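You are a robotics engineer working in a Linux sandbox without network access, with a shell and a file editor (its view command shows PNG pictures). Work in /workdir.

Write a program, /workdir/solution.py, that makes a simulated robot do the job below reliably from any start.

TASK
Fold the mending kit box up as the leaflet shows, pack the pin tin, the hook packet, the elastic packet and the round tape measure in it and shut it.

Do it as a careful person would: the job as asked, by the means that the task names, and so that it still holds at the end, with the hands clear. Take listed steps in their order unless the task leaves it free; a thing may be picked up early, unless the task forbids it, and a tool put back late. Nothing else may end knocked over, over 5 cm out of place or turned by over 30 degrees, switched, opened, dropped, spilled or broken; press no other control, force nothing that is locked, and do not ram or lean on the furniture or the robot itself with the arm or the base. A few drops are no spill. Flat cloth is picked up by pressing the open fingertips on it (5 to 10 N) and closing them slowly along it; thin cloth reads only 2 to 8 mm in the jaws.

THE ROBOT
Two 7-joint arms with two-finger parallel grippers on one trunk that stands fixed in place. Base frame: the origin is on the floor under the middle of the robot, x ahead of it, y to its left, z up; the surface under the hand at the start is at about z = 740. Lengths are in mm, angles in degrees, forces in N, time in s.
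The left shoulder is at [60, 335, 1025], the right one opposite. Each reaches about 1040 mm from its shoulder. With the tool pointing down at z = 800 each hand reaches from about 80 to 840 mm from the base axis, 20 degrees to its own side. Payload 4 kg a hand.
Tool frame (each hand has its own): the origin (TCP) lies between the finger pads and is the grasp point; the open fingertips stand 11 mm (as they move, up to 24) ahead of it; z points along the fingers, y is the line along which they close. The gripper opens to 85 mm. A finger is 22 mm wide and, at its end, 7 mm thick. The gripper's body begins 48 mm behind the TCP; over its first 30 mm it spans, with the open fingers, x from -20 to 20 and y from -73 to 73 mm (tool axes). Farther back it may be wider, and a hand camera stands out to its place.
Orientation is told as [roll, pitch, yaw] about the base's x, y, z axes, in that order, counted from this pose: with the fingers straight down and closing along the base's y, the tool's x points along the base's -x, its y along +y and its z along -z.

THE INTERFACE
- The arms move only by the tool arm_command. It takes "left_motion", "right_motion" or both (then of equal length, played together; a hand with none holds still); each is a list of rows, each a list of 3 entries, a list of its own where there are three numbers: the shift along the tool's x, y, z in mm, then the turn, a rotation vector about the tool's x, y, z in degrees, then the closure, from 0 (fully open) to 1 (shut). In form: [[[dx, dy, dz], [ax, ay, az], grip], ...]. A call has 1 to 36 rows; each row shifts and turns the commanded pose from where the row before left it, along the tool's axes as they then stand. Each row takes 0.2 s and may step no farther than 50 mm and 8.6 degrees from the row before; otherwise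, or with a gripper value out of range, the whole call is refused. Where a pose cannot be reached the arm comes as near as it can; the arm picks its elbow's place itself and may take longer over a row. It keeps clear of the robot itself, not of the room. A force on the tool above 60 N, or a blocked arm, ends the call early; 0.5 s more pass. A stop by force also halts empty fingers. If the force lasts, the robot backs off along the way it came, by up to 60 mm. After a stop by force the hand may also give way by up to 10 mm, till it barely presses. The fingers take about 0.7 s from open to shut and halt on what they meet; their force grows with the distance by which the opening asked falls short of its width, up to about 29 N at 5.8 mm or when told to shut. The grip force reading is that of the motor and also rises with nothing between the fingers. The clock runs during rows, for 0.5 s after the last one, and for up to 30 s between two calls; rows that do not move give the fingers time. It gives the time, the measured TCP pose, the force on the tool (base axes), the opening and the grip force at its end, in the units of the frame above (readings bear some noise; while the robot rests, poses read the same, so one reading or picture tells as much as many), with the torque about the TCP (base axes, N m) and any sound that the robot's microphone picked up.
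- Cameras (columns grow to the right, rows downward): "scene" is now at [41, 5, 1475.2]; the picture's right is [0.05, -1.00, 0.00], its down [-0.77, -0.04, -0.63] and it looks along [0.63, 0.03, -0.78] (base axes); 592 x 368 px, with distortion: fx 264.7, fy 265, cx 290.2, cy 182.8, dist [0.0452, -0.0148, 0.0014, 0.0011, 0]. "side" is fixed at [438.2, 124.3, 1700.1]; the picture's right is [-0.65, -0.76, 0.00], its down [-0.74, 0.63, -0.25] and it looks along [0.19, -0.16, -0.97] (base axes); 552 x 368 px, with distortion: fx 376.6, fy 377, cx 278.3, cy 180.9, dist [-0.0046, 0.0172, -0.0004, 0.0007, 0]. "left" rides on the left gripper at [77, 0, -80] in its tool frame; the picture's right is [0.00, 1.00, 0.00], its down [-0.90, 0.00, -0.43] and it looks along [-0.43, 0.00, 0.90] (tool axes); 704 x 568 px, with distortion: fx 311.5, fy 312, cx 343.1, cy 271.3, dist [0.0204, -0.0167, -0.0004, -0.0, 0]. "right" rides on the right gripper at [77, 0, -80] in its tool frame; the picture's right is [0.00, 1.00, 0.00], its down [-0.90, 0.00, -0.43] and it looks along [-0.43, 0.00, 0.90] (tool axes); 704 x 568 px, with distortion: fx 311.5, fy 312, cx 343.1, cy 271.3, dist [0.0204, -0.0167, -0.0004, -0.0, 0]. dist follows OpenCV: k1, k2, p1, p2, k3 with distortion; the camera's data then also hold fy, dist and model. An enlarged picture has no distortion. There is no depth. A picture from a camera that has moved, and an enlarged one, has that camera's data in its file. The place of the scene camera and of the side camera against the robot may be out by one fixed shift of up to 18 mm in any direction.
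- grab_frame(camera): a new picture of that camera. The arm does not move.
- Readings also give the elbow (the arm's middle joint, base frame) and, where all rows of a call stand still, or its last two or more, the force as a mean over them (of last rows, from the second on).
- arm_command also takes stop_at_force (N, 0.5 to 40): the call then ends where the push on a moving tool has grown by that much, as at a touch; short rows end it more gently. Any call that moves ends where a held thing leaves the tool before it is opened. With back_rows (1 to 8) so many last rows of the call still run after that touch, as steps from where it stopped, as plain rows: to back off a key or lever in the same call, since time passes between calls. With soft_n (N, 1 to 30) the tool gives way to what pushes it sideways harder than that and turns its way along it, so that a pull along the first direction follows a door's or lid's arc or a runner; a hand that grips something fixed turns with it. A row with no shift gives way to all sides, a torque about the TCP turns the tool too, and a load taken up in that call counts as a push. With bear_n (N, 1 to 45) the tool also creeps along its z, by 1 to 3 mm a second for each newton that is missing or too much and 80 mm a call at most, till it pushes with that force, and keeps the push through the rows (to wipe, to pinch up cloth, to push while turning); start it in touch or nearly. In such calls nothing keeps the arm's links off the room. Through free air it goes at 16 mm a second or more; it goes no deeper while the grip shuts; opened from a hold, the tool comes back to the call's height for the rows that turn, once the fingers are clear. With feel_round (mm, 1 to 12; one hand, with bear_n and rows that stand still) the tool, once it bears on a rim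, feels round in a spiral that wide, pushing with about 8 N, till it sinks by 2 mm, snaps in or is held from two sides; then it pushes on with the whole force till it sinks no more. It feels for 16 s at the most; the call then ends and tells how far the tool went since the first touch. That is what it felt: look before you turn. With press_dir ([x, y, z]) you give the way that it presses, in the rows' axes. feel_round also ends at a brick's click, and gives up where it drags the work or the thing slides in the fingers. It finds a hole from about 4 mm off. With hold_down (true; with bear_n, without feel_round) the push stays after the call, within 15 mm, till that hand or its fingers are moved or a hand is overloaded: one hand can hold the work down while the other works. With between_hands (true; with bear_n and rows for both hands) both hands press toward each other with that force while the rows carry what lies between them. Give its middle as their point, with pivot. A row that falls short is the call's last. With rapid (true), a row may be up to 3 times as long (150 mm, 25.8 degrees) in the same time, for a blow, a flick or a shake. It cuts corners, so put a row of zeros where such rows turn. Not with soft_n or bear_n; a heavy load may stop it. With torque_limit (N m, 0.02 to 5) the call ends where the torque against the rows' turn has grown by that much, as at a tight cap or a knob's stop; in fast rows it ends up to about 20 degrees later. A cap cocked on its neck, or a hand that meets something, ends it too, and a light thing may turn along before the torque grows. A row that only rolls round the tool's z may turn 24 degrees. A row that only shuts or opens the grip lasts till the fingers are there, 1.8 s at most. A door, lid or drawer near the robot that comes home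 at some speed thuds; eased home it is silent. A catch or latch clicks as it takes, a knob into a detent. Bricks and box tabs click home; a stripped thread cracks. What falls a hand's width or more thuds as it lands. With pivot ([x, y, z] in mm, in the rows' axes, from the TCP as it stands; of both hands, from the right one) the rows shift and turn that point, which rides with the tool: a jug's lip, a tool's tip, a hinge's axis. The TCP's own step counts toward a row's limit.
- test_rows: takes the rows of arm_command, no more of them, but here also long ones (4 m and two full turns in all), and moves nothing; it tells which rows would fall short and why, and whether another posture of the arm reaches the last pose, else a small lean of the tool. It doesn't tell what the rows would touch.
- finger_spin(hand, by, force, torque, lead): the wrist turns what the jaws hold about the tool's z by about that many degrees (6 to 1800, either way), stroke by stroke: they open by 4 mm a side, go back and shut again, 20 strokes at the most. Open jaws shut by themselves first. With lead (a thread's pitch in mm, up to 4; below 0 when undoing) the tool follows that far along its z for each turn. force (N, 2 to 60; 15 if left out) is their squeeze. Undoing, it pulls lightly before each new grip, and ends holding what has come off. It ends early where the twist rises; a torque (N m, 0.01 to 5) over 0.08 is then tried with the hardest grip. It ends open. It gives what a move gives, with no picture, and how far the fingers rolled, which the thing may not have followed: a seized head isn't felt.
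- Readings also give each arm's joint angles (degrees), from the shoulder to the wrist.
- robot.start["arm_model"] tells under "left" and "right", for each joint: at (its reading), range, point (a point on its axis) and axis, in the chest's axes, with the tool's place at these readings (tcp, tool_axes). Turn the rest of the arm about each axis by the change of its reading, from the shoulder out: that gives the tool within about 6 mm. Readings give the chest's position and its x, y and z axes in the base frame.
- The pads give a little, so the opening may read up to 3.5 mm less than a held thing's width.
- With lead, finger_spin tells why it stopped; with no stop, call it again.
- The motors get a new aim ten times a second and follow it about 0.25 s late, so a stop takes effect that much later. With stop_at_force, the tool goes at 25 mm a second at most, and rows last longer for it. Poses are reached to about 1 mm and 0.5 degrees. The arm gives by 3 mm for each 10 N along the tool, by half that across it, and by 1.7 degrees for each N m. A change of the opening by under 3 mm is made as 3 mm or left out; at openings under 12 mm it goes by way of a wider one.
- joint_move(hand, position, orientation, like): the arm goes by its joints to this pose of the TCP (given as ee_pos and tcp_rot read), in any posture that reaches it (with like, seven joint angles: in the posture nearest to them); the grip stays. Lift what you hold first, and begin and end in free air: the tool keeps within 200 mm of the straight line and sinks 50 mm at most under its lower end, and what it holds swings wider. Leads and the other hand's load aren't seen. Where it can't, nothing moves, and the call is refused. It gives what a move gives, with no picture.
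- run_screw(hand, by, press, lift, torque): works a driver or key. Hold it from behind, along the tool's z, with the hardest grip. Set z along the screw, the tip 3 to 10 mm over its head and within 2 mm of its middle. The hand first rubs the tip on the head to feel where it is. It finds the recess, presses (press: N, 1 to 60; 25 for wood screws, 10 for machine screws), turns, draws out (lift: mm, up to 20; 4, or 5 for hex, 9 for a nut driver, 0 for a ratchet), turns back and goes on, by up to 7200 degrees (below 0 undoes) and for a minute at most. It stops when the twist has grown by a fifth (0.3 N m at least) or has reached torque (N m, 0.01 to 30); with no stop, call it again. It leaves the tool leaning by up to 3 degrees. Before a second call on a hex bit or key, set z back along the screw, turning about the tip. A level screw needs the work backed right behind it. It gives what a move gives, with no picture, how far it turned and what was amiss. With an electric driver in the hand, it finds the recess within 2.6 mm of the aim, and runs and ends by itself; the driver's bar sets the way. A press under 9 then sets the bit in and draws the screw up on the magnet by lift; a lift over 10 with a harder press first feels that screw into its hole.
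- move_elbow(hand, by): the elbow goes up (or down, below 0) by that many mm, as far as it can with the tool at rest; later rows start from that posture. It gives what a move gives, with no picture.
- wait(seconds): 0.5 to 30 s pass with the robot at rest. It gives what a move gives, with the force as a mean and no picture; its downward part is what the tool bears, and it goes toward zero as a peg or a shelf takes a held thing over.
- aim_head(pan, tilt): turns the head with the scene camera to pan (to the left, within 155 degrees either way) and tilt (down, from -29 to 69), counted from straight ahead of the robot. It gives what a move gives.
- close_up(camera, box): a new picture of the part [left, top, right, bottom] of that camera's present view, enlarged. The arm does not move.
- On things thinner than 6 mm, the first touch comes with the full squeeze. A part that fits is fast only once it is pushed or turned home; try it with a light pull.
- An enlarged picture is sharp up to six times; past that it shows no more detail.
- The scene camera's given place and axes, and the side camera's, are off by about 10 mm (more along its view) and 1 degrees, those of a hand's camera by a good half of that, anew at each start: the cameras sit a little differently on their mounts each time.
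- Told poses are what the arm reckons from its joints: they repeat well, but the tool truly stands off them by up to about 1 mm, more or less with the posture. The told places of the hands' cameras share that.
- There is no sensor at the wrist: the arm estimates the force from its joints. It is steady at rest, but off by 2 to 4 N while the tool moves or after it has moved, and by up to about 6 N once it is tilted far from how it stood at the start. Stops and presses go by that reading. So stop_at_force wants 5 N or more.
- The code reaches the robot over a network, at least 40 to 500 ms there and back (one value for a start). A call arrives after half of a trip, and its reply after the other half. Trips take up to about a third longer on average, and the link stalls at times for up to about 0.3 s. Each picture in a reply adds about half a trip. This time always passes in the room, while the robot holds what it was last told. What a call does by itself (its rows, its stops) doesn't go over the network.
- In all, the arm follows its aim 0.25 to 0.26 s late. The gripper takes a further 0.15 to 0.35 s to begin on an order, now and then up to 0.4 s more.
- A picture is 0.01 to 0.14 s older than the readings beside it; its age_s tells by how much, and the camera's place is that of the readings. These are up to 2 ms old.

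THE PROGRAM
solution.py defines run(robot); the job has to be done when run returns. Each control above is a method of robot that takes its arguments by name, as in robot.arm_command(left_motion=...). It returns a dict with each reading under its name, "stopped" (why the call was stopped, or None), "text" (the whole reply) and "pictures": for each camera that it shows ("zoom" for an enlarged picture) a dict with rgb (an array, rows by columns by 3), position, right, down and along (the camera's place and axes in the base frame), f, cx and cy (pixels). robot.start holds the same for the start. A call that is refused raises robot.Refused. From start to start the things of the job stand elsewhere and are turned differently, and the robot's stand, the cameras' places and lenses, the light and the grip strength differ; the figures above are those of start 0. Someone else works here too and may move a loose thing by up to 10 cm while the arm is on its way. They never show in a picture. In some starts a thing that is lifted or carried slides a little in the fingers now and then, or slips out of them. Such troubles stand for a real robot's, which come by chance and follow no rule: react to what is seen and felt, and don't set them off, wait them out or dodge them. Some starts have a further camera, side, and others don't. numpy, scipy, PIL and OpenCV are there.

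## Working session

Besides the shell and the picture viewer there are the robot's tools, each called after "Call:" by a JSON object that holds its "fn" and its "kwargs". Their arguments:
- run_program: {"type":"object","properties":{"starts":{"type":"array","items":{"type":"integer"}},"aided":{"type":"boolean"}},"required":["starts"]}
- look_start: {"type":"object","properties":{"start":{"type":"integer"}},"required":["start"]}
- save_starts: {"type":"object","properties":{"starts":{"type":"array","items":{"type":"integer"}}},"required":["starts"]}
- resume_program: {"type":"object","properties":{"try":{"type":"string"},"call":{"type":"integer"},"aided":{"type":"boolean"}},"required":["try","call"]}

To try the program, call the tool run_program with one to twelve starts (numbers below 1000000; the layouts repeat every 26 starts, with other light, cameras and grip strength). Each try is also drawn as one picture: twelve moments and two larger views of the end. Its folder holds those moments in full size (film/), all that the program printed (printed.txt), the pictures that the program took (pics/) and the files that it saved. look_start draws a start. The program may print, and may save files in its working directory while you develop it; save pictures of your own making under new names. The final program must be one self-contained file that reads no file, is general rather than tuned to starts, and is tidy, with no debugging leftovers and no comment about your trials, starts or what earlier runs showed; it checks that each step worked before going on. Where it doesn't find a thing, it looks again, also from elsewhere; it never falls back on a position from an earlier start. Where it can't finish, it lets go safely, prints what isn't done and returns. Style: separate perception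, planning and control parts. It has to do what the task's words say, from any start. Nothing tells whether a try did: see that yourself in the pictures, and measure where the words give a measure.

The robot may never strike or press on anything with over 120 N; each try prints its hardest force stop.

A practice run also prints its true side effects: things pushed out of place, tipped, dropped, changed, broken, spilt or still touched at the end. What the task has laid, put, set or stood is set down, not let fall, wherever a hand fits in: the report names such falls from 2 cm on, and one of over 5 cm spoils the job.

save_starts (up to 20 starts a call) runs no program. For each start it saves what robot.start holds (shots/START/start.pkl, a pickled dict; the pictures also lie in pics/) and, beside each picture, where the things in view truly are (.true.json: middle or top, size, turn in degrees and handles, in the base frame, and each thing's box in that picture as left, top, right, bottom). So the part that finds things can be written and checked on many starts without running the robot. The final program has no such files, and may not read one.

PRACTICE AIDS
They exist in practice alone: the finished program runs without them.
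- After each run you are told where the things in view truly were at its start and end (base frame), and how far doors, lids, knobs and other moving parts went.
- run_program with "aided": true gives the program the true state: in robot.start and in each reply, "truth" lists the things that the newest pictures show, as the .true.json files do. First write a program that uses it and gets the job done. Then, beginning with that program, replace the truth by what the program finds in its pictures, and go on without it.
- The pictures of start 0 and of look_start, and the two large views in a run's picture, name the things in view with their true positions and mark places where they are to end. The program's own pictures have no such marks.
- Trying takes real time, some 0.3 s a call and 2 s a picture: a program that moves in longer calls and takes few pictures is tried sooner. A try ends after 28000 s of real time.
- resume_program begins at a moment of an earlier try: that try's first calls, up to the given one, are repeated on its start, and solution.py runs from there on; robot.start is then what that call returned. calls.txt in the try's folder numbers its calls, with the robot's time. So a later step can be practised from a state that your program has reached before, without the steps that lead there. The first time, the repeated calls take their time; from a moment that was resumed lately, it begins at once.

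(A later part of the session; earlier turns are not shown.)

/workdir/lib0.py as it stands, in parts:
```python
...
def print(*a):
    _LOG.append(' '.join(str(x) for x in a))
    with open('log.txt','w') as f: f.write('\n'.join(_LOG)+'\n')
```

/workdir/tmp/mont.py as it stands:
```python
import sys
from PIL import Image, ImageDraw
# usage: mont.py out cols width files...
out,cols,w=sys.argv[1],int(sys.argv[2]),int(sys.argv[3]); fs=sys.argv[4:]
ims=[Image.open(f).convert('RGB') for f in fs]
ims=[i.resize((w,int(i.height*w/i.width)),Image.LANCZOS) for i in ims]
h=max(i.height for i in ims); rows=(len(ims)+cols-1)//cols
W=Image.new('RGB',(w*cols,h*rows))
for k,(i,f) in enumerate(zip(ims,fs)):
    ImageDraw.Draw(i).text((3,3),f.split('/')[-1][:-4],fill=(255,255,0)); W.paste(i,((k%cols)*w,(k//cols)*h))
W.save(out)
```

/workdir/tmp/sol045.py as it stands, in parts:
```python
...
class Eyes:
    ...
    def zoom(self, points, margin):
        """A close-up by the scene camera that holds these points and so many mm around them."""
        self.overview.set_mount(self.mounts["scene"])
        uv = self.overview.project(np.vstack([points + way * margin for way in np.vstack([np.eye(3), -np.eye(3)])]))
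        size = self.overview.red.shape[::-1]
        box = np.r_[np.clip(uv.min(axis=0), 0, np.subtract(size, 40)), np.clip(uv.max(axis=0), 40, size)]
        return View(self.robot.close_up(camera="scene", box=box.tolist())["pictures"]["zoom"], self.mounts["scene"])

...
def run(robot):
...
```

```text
truly, at the end (base frame, mm): mending kit box middle [573.0, 49.0, 741.0], turned 180.0 degrees; pin tin middle [537.0, 13.0, 752.0], turned 124.0 degrees; hook packet middle [534.0, 74.0, 752.0], turned -1.0 degrees; elastic packet middle [608.0, 73.0, 752.0], turned 0.0 degrees; round tape measure middle [604.0, 13.0, 752.0], turned -71.0 degrees; mending kit box right front ear middle [516.0, 123.0, 766.0], turned to 89.6 degrees (shut 90.0, open 0.0); mending kit box wall top middle [573.0, 123.0, 790.0], turned to 92.7 degrees (shut 90.0, open 0.0)
truly, parts that move: mending kit box lid flap turns from 90 (shut) to 0 (open) degrees: 0 at the start, 0 to 102.8 on the way, 86.4 at the end; mending kit box right lid wing turns from 90 (shut) to 0 (open) degrees: 0 at the start, -0.1 to 156.7 on the way, 91.1 at the end; mending kit box lid turns from 90 (shut) to 0 (open) degrees: -0 at the start, -0.5 to 93.3 on the way, 93.3 at the end; mending kit box right front ear turns from 90 (shut) to 0 (open) degrees: -0 at the start, -76.9 to 154.3 on the way, 89.6 at the end; mending kit box left lid wing turns from 90 (shut) to 0 (open) degrees: 0 at the start, 0 to 159.7 on the way, 92.6 at the end; mending kit box back wall turns from 90 (shut) to 0 (open) degrees: -0 at the start, -1 to 90.5 on the way, 87.3 at the end; mending kit box right back ear turns from 90 (shut) to 0 (open) degrees: 0 at the start, -76.8 to 151.9 on the way, 89.4 at the end; mending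 kit box right side turns from 90 (shut) to 0 (open) degrees: -0 at the start, -0 to 160.5 on the way, 89.8 at the end
The box is folded, packed and shut.

start 13823: the program ran to its end; ended at 846 s after 398 calls; force stops 0; side effects: none; picture: runs/045_start13823/film.png
truly, at the start (base frame, mm): mending kit box middle [646.0, 76.0, 741.0], turned -12.0 degrees; pin tin middle [569.0, -191.0, 749.0], turned -22.0 degrees; mending kit box inside top [647.0, 78.0, 743.0], turned -12.0 degrees; hook packet middle [672.0, -341.0, 749.0], turned 31.0 degrees; elastic packet middle [766.0, 426.0, 749.0], turned -121.0 degrees; round tape measure middle [856.0, 333.0, 749.0], turned -48.0 degrees; mending kit box left front ear middle [516.0, 0.0, 741.0], turned to -0.0 degrees (shut 90.0, open 0.0); mending kit box inner wall middle [613.0, -76.0, 741.0], turned to 0.0 degrees (shut 90.0, open 0.0); mending kit box wall top middle [619.0, -50.0, 741.0], turned to -0.0 degrees (shut 90.0, open 0.0); mending kit box front wall middle [625.0, -22.0, 741.0], turned to -0.0 degrees (shut 90.0, open 0.0); mending kit box left side middle [538.0, 101.0, 741.0], turned to 0.0 degrees (shut 90.0, open 0.0); mending kit box right front ear middle [733.0, -48.0, 741.0], turned to -0.0 degrees (shut 90.0, open 0.0); mending kit box left back ear middle [560.0, 199.0, 741.0], turned to 0.0 degrees (shut 90.0, open 0.0)
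truly, at the end (base frame, mm): mending kit box middle [571.0, -46.0, 741.0], turned 0.0 degrees; pin tin middle [538.0, -6.0, 752.0], turned -7.0 degrees; mending kit box inside top [571.0, -45.0, 743.0], turned 0.0 degrees; hook packet middle [534.0, -71.0, 752.0], turned 1.0 degrees; elastic packet middle [608.0, -69.0, 752.0], turned 1.0 degrees; round tape measure middle [604.0, -9.0, 752.0], turned -62.0 degrees; mending kit box left front ear middle [515.0, -120.0, 766.0], turned to 89.6 degrees (shut 90.0, open 0.0); mending kit box wall top middle [572.0, -120.0, 790.0], turned to 93.0 degrees (shut 90.0, open 0.0)
truly, parts that move: mending kit box left front ear turns from 90 (shut) to 0 (open) degrees: -0 at the start, -77.4 to 154.3 on the way, 89.6 at the end; mending kit box inner wall turns from 90 (shut) to 0 (open) degrees: 0 at the start, 0 to 109.5 on the way, 86.2 at the end; mending kit box wall top turns from 90 (shut) to 0 (open) degrees: -0 at the start, -0.1 to 98.4 on the way, 93 at the end; mending kit box front wall turns from 90 (shut) to 0 (open) degrees: -0 at the start, -0 to 90.6 on the way, 89.4 at the end; mending kit box left side turns from 90 (shut) to 0 (open) degrees: 0 at the start, -0.4 to 160.7 on the way, 89.8 at the end; mending kit box right front ear turns from 90 (shut) to 0 (open) degrees: -0 at the start, -76.4 to 152.8 on the way, 89.6 at the end; mending kit box left back ear turns from 90 (shut) to 0 (open) degrees: 0 at the start, -77.4 to 150.8 on the way, 89.4 at the end; mending kit box left lid wing turns from 90 (shut) to 0 (open) degrees: 0 at the start, -0.6 to 157.6 on the way, 91.3 at the end
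The box is folded, packed and shut.

start 13824: the program ran to its end; ended at 888 s after 408 calls; force stops 0; side effects: none; picture: runs/045_start13824/film.png
truly, at the start (base frame, mm): mending kit box middle [604.0, 21.0, 741.0], turned 34.0 degrees; pin tin middle [554.0, -251.0, 749.0], turned -57.0 degrees; mending kit box inside top [603.0, 23.0, 743.0], turned 34.0 degrees; hook packet middle [737.0, -201.0, 749.0], turned -72.0 degrees; elastic packet middle [629.0, 371.0, 749.0], turned 154.0 degrees; round tape measure middle [525.0, 374.0, 749.0], turned 179.0 degrees; mending kit box left front ear middle [568.0, -126.0, 741.0], turned to -0.0 degrees (shut 90.0, open 0.0); mending kit box lid flap middle [444.0, 262.0, 741.0], turned to 0.0 degrees (shut 90.0, open 0.0); mending kit box lid middle [495.0, 185.0, 741.0], turned to -0.0 degrees (shut 90.0, open 0.0); mending kit box right lid wing middle [577.0, 244.0, 741.0], turned to 0.0 degrees (shut 90.0, open 0.0); mending kit box left side middle [511.0, -40.0, 741.0], turned to 0.0 degrees (shut 90.0, open 0.0); mending kit box left lid wing middle [409.0, 132.0, 741.0], turned to 0.0 degrees (shut 90.0, open 0.0); mending kit box back wall middle [548.0, 105.0, 741.0], turned to -0.0 degrees (shut 90.0, open 0.0); mending kit box right back ear middle [641.0, 166.0, 741.0], turned to 0.0 degrees (shut 90.0, open 0.0); mending kit box wall top middle [676.0, -86.0, 741.0], turned to -0.0 degrees (shut 90.0, open 0.0); mending kit box front wall middle [660.0, -63.0, 741.0], turned to -0.0 degrees (shut 90.0, open 0.0)
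truly, at the end (base frame, mm): mending kit box middle [548.0, -52.0, 741.0], turned 1.0 degrees; pin tin middle [513.0, -14.0, 752.0], turned -43.0 degrees; mending kit box inside top [548.0, -50.0, 743.0], turned 1.0 degrees; hook packet middle [511.0, -78.0, 752.0], turned -179.0 degrees; round tape measure middle [579.0, -14.0, 752.0], turned 165.0 degrees; mending kit box left front ear middle [492.0, -126.0, 766.0], turned to 89.6 degrees (shut 90.0, open 0.0); mending kit box wall top middle [550.0, -125.0, 790.0], turned to 92.8 degrees (shut 90.0, open 0.0); mending kit box front wall middle [550.0, -128.0, 766.0], turned to 89.4 degrees (shut 90.0, open 0.0)
truly, parts that move: mending kit box left front ear turns from 90 (shut) to 0 (open) degrees: -0 at the start, -78.2 to 154.1 on the way, 89.6 at the end; mending kit box lid flap turns from 90 (shut) to 0 (open) degrees: 0 at the start, 0 to 105.2 on the way, 86 at the end; mending kit box lid turns from 90 (shut) to 0 (open) degrees: -0 at the start, -0.5 to 93.7 on the way, 93.7 at the end; mending kit box right lid wing turns from 90 (shut) to 0 (open) degrees: 0 at the start, 0 to 158.1 on the way, 92.3 at the end; mending kit box left side turns from 90 (shut) to 0 (open) degrees: 0 at the start, 0 to 161 on the way, 89.7 at the end; mending kit box left lid wing turns from 90 (shut) to 0 (open) degrees: 0 at the start, 0 to 158 on the way, 91.8 at the end; mending kit box back wall turns from 90 (shut) to 0 (open) degrees: -0 at the start, -0.7 to 90.5 on the way, 87.3 at the end; mending kit box right back ear turns from 90 (shut) to 0 (open) degrees: 0 at the start, -78.2 to 150.1 on the way, 89.4 at the end
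The box is folded, packed and shut.
```

```bash
cd /workdir && cmp solution.py tmp/sol045.py; S="7020 7411 7802 8219 8610 9418 9419 10617 11425 12624 13823 13824"; for s in $S; do echo -n "$s: "; awk '{k=$4; c=(k=="arm_command")?".":(k=="grab_frame")?"G":(k=="close_up")?"Z":(k=="wait")?"w":"o"; printf "%s",c} END{print ""}' runs/045_start$s/calls.txt | python3 -c "
import sys,re
s=sys.stdin.read().strip()
print(re.sub(r'\.+',lambda m:str(len(m[0])),s)[27:])"; done
python3 - <<'E'
import glob,json,subprocess,re
A=[];B=[]
for s in "7020 7411 7802 8219 8610 9418 9419 10617 11425 12624 13823 13824".split():
    fs=sorted(glob.glob(f'runs/045_start{s}/pics/*zoom.png')); n=[int(f.split('/')[-1][:3]) for f in fs]
    k=max(i for i in range(1,len(n)) if n[i]-n[i-1]>14)
    A.append(fs[k-1]);B.append(fs[-1])
subprocess.run(['python3','tmp/mont.py','tmp/m_both.png','6','260']+A+B)
E
```

```text
7020: ZZZ3G10G7ZZZ3G6ZZZ3G10G8ZZZZ6Z6Z6Z5Z12w2Z13w2Z5w4Z4w4Z2Z7Z10Z4w3Z17Z2Z5Z4w4Z8w4Z2Z7w5Z6Z10w2Z11w2Z10w2Z6ZZZ3G8ZZZZ3G8ZZZZ3G9ZZZZ3G7ZZZZZZ3G7ZZZZZZ3G8ZZZZZZ17Z2w2Z1
7411: ZZZ3G10G8ZZZZ6Z6Z6Z6Z6Z12w2Z12w2Z5w4Z4w4Z2Z7Z10Z4w3Z19Z2Z6Z4w4Z4w4Z2Z7w5Z6Z10w2Z11w2Z10w2Z6ZZZ1G2G4G8ZZZZ3G8ZZZZ3G9ZZZZ3G8ZZZZZZ17Z2w2Z1
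7802: ZZZ3G7ZZZ3G8ZZZZ6Z6Z5Z12w2Z13w2Z6w4Z4w4Z2Z6Z10Z4w3Z18Z2Z5Z4w4Z4w4Z2Z7w5Z5Z10w2Z11w2Z10w2Z6ZZZ3G8ZZZZ3G9ZZZZ3G8ZZZZ3G8ZZZZZZ17Z2w2Z1
8219: ZZZ3G10G10G8ZZZZ6Z6Z7Z10w2Z12w2Z5w4Z4w4Z2Z6Z9Z4w3Z17Z2Z5Z4w4Z5w4Z2Z7w5Z6Z9w2Z12w2Z11w2Z6ZZZ3G8ZZZZ3G8ZZZZ3G9ZZZZ3G8ZZZZZZ17Z3w2Z1
8610: ZZZ3G10G8ZZZZ6Z6Z12w2Z13w2Z5w4Z4w4Z2Z6Z10Z4w3Z19Z2Z5Z4w4Z4w4Z2Z7w5Z6Z10w2Z12w2Z10w2Z6ZZZ3G6ZZZZZZ3G8ZZZZ3G8ZZZZ3G8ZZZZ3G8ZZZZZZ17Z2w2Z1
9418: ZZZ3G10G10G8ZZZZ6Z6Z5Z12w2Z13w2Z4w4Z5w4Z2Z7Z9Z4w3Z19Z2Z5Z4w4Z4w4Z2Z7w5Z6Z10w2Z9w2Z10w2Z6ZZZ3G8ZZZZ3G8ZZZZ3G9ZZZZ3G8ZZZZZZ17Z2w2Z2w2Z1
9419: ZZZ3G10G10G1G10G8ZZZZ6Z6Z6Z6Z6Z6Z12w2Z14w2Z5w4Z4w4Z2Z6Z10Z4w3Z17Z2Z6Z4w4Z8w4Z2Z7w5Z6Z10w2Z11w2Z10w2Z6ZZZ3G8ZZZZ3G1G9ZZZZ3G8ZZZZ3G8ZZZZZZ17Z2w2Z1
10617: ZZZ3G8ZZZZ6Z6Z11w2Z12w2Z5w4Z4w4Z2Z7Z10Z4w3Z17Z2Z5Z4w4Z8w4Z2Z7w5Z6Z11w2Z12w2Z9w2Z6ZZZ3G8ZZZZ3G8ZZZZ3G9ZZZZ3G8ZZZZZZ17Z2w2Z1
11425: ZZZ3G10G8ZZZZ6Z6Z6Z5Z12w2Z13w2Z5w4Z4w4Z2Z5Z9Z4w3Z18Z2Z6Z4w4Z4w4Z2Z7w5Z5Z10w2Z13w2Z9w2Z6ZZZ3G8ZZZZ3G8ZZZZ3G9ZZZZ3G8ZZZZZZ17Z2w2Z1
12624: ZZZ3G10G10G5ZZZ3G10G8ZZZZ6Z6Z6Z11w2Z13w2Z5w4Z4w4Z2Z6Z9Z4w3Z17Z2Z5Z4w4Z4w4Z2Z7w5Z6Z10w2Z11w2Z9w2Z6ZZZ3G7ZZZZZZ3G8ZZZZ3G9ZZZZ3G8ZZZZ3G8ZZZZZZ17Z2w2Z1
13823: ZZZ3G10G10G8ZZZZ6Z6Z7Z12w2Z12w2Z5w4Z4w4Z2Z6Z9Z4w3Z19Z2Z5Z4w4Z4w4Z2Z7w5Z6Z10w2Z14w2Z9w2Z6ZZZ3G8ZZZZ3G8ZZZZ3G9ZZZZ3G8ZZZZZZ17Z2w2Z1
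13824: ZZZ3G10G10G10G8ZZZZ6Z6Z5Z12w2Z14w2Z5w4Z4w4Z2Z6Z9Z4w3Z17Z2Z5Z4w4Z4w4Z2Z7w5Z6Z10w2Z13w2Z11w2Z6ZZZ3G8ZZZZ3G8ZZZZ3G9ZZZZ3G8ZZZZZZ16Z2w2Z1
```

View /workdir/tmp/m_both.png

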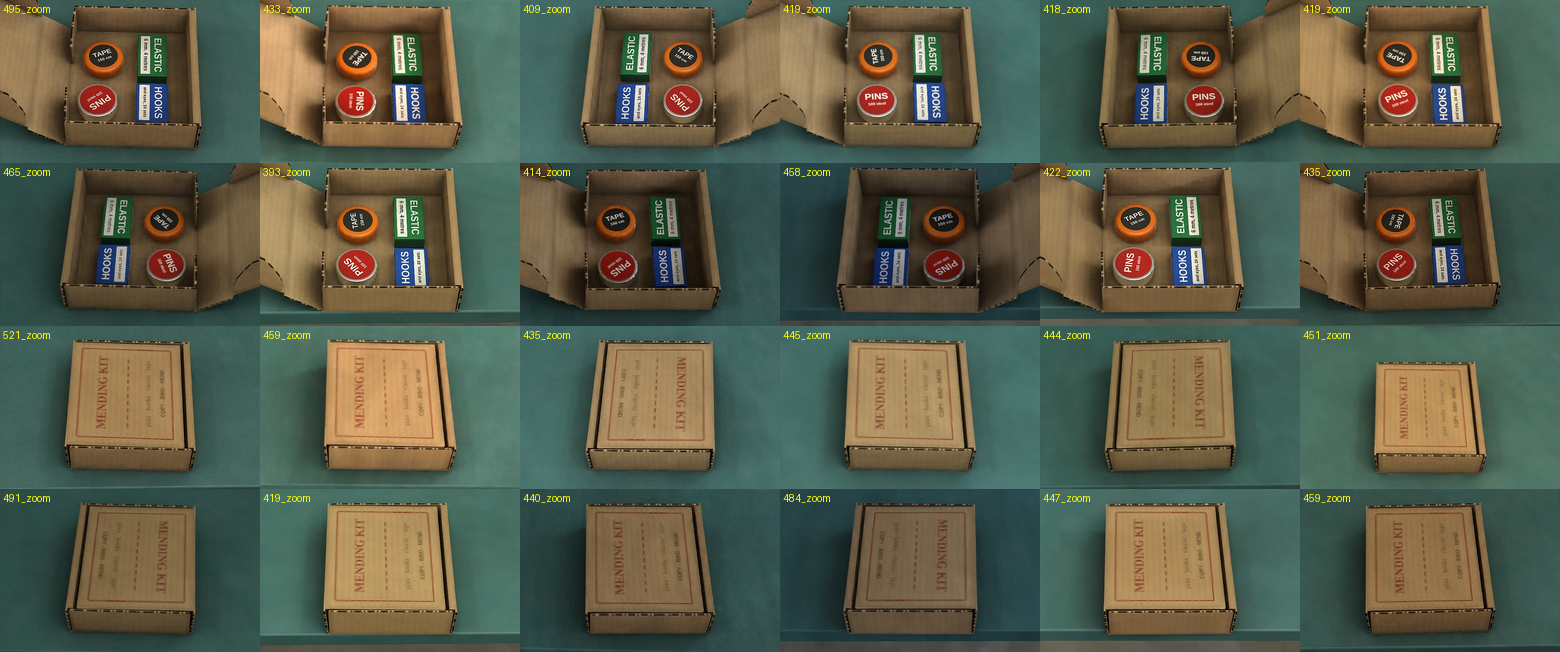

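```bash
cd /workdir && python3 - <<'E'
import glob,subprocess
def hands(s): return [f for f in sorted(glob.glob(f'runs/045_start{s}/pics/*.png')) if f.endswith(('left.png','right.png'))][10:]
rows={}
for s in ('7020','7802','8610','12624'):
    rows[s]=hands(s); print(s,[f.split('/')[-1][:-4] for f in rows[s]])
sel=rows['7020'][:5]+rows['7020'][-3:]+rows['7802'][:2]+rows['8610'][2:4]+rows['12624'][2:7]
subprocess.run(['python3','tmp/mont.py','tmp/m_re.png','6','260']+sel)
E
```

```text
7020 ['052_left', '065_right', '082_right', '098_right', '111_left', '394_right', '411_right', '428_left', '445_left', '463_right', '481_right']
7802 ['051_right', '068_right', '343_right', '360_right', '378_left', '395_left']
8610 ['051_right', '065_right', '337_right', '354_right', '370_right', '387_left', '404_left']
12624 ['053_left', '067_right', '081_left', '095_right', '108_left', '375_right', '393_right', '409_right', '427_left', '444_left']
```

View /workdir/tmp/m_re.png

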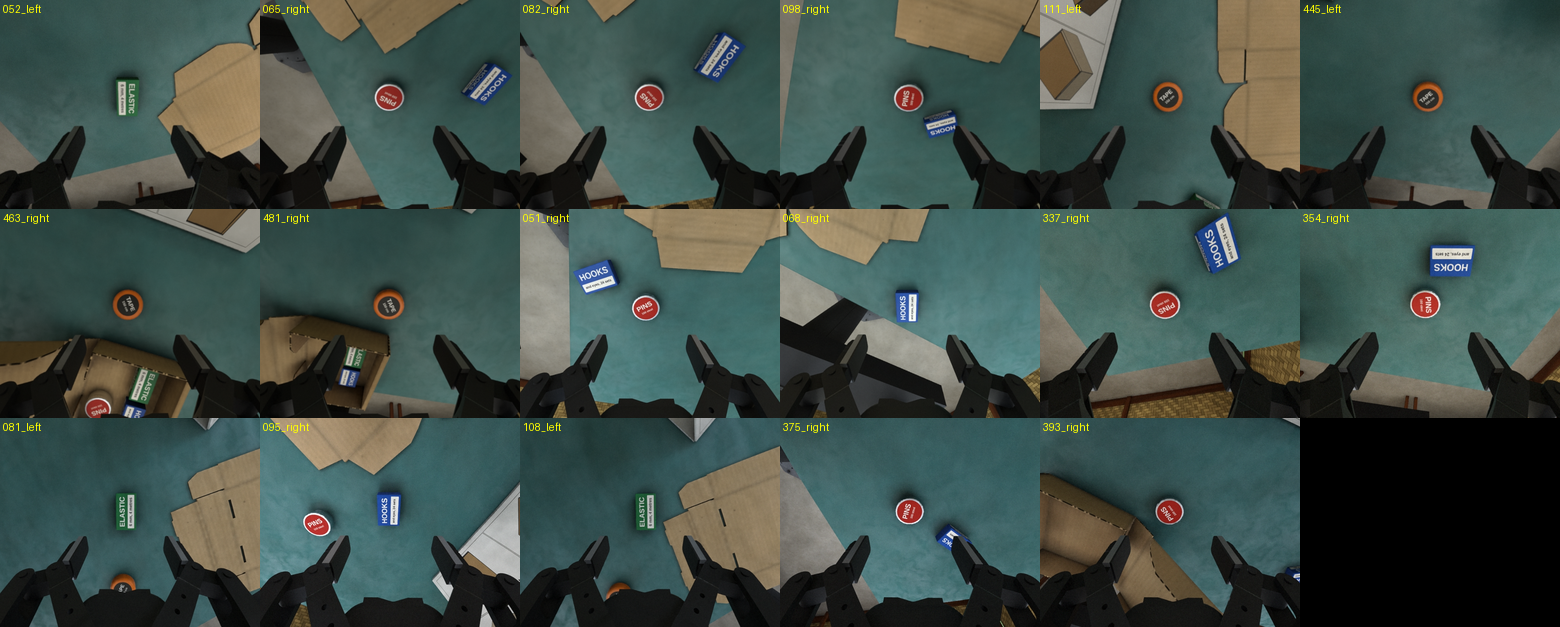

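```bash
cd /workdir && cmp solution.py runs/045_start7020/solution.py && python3 -c "import solution; print('same as tested, imports fine')" && grep -c -E "truth|open\(|pickle" solution.py
```

```text
same as tested, imports fine
0
```

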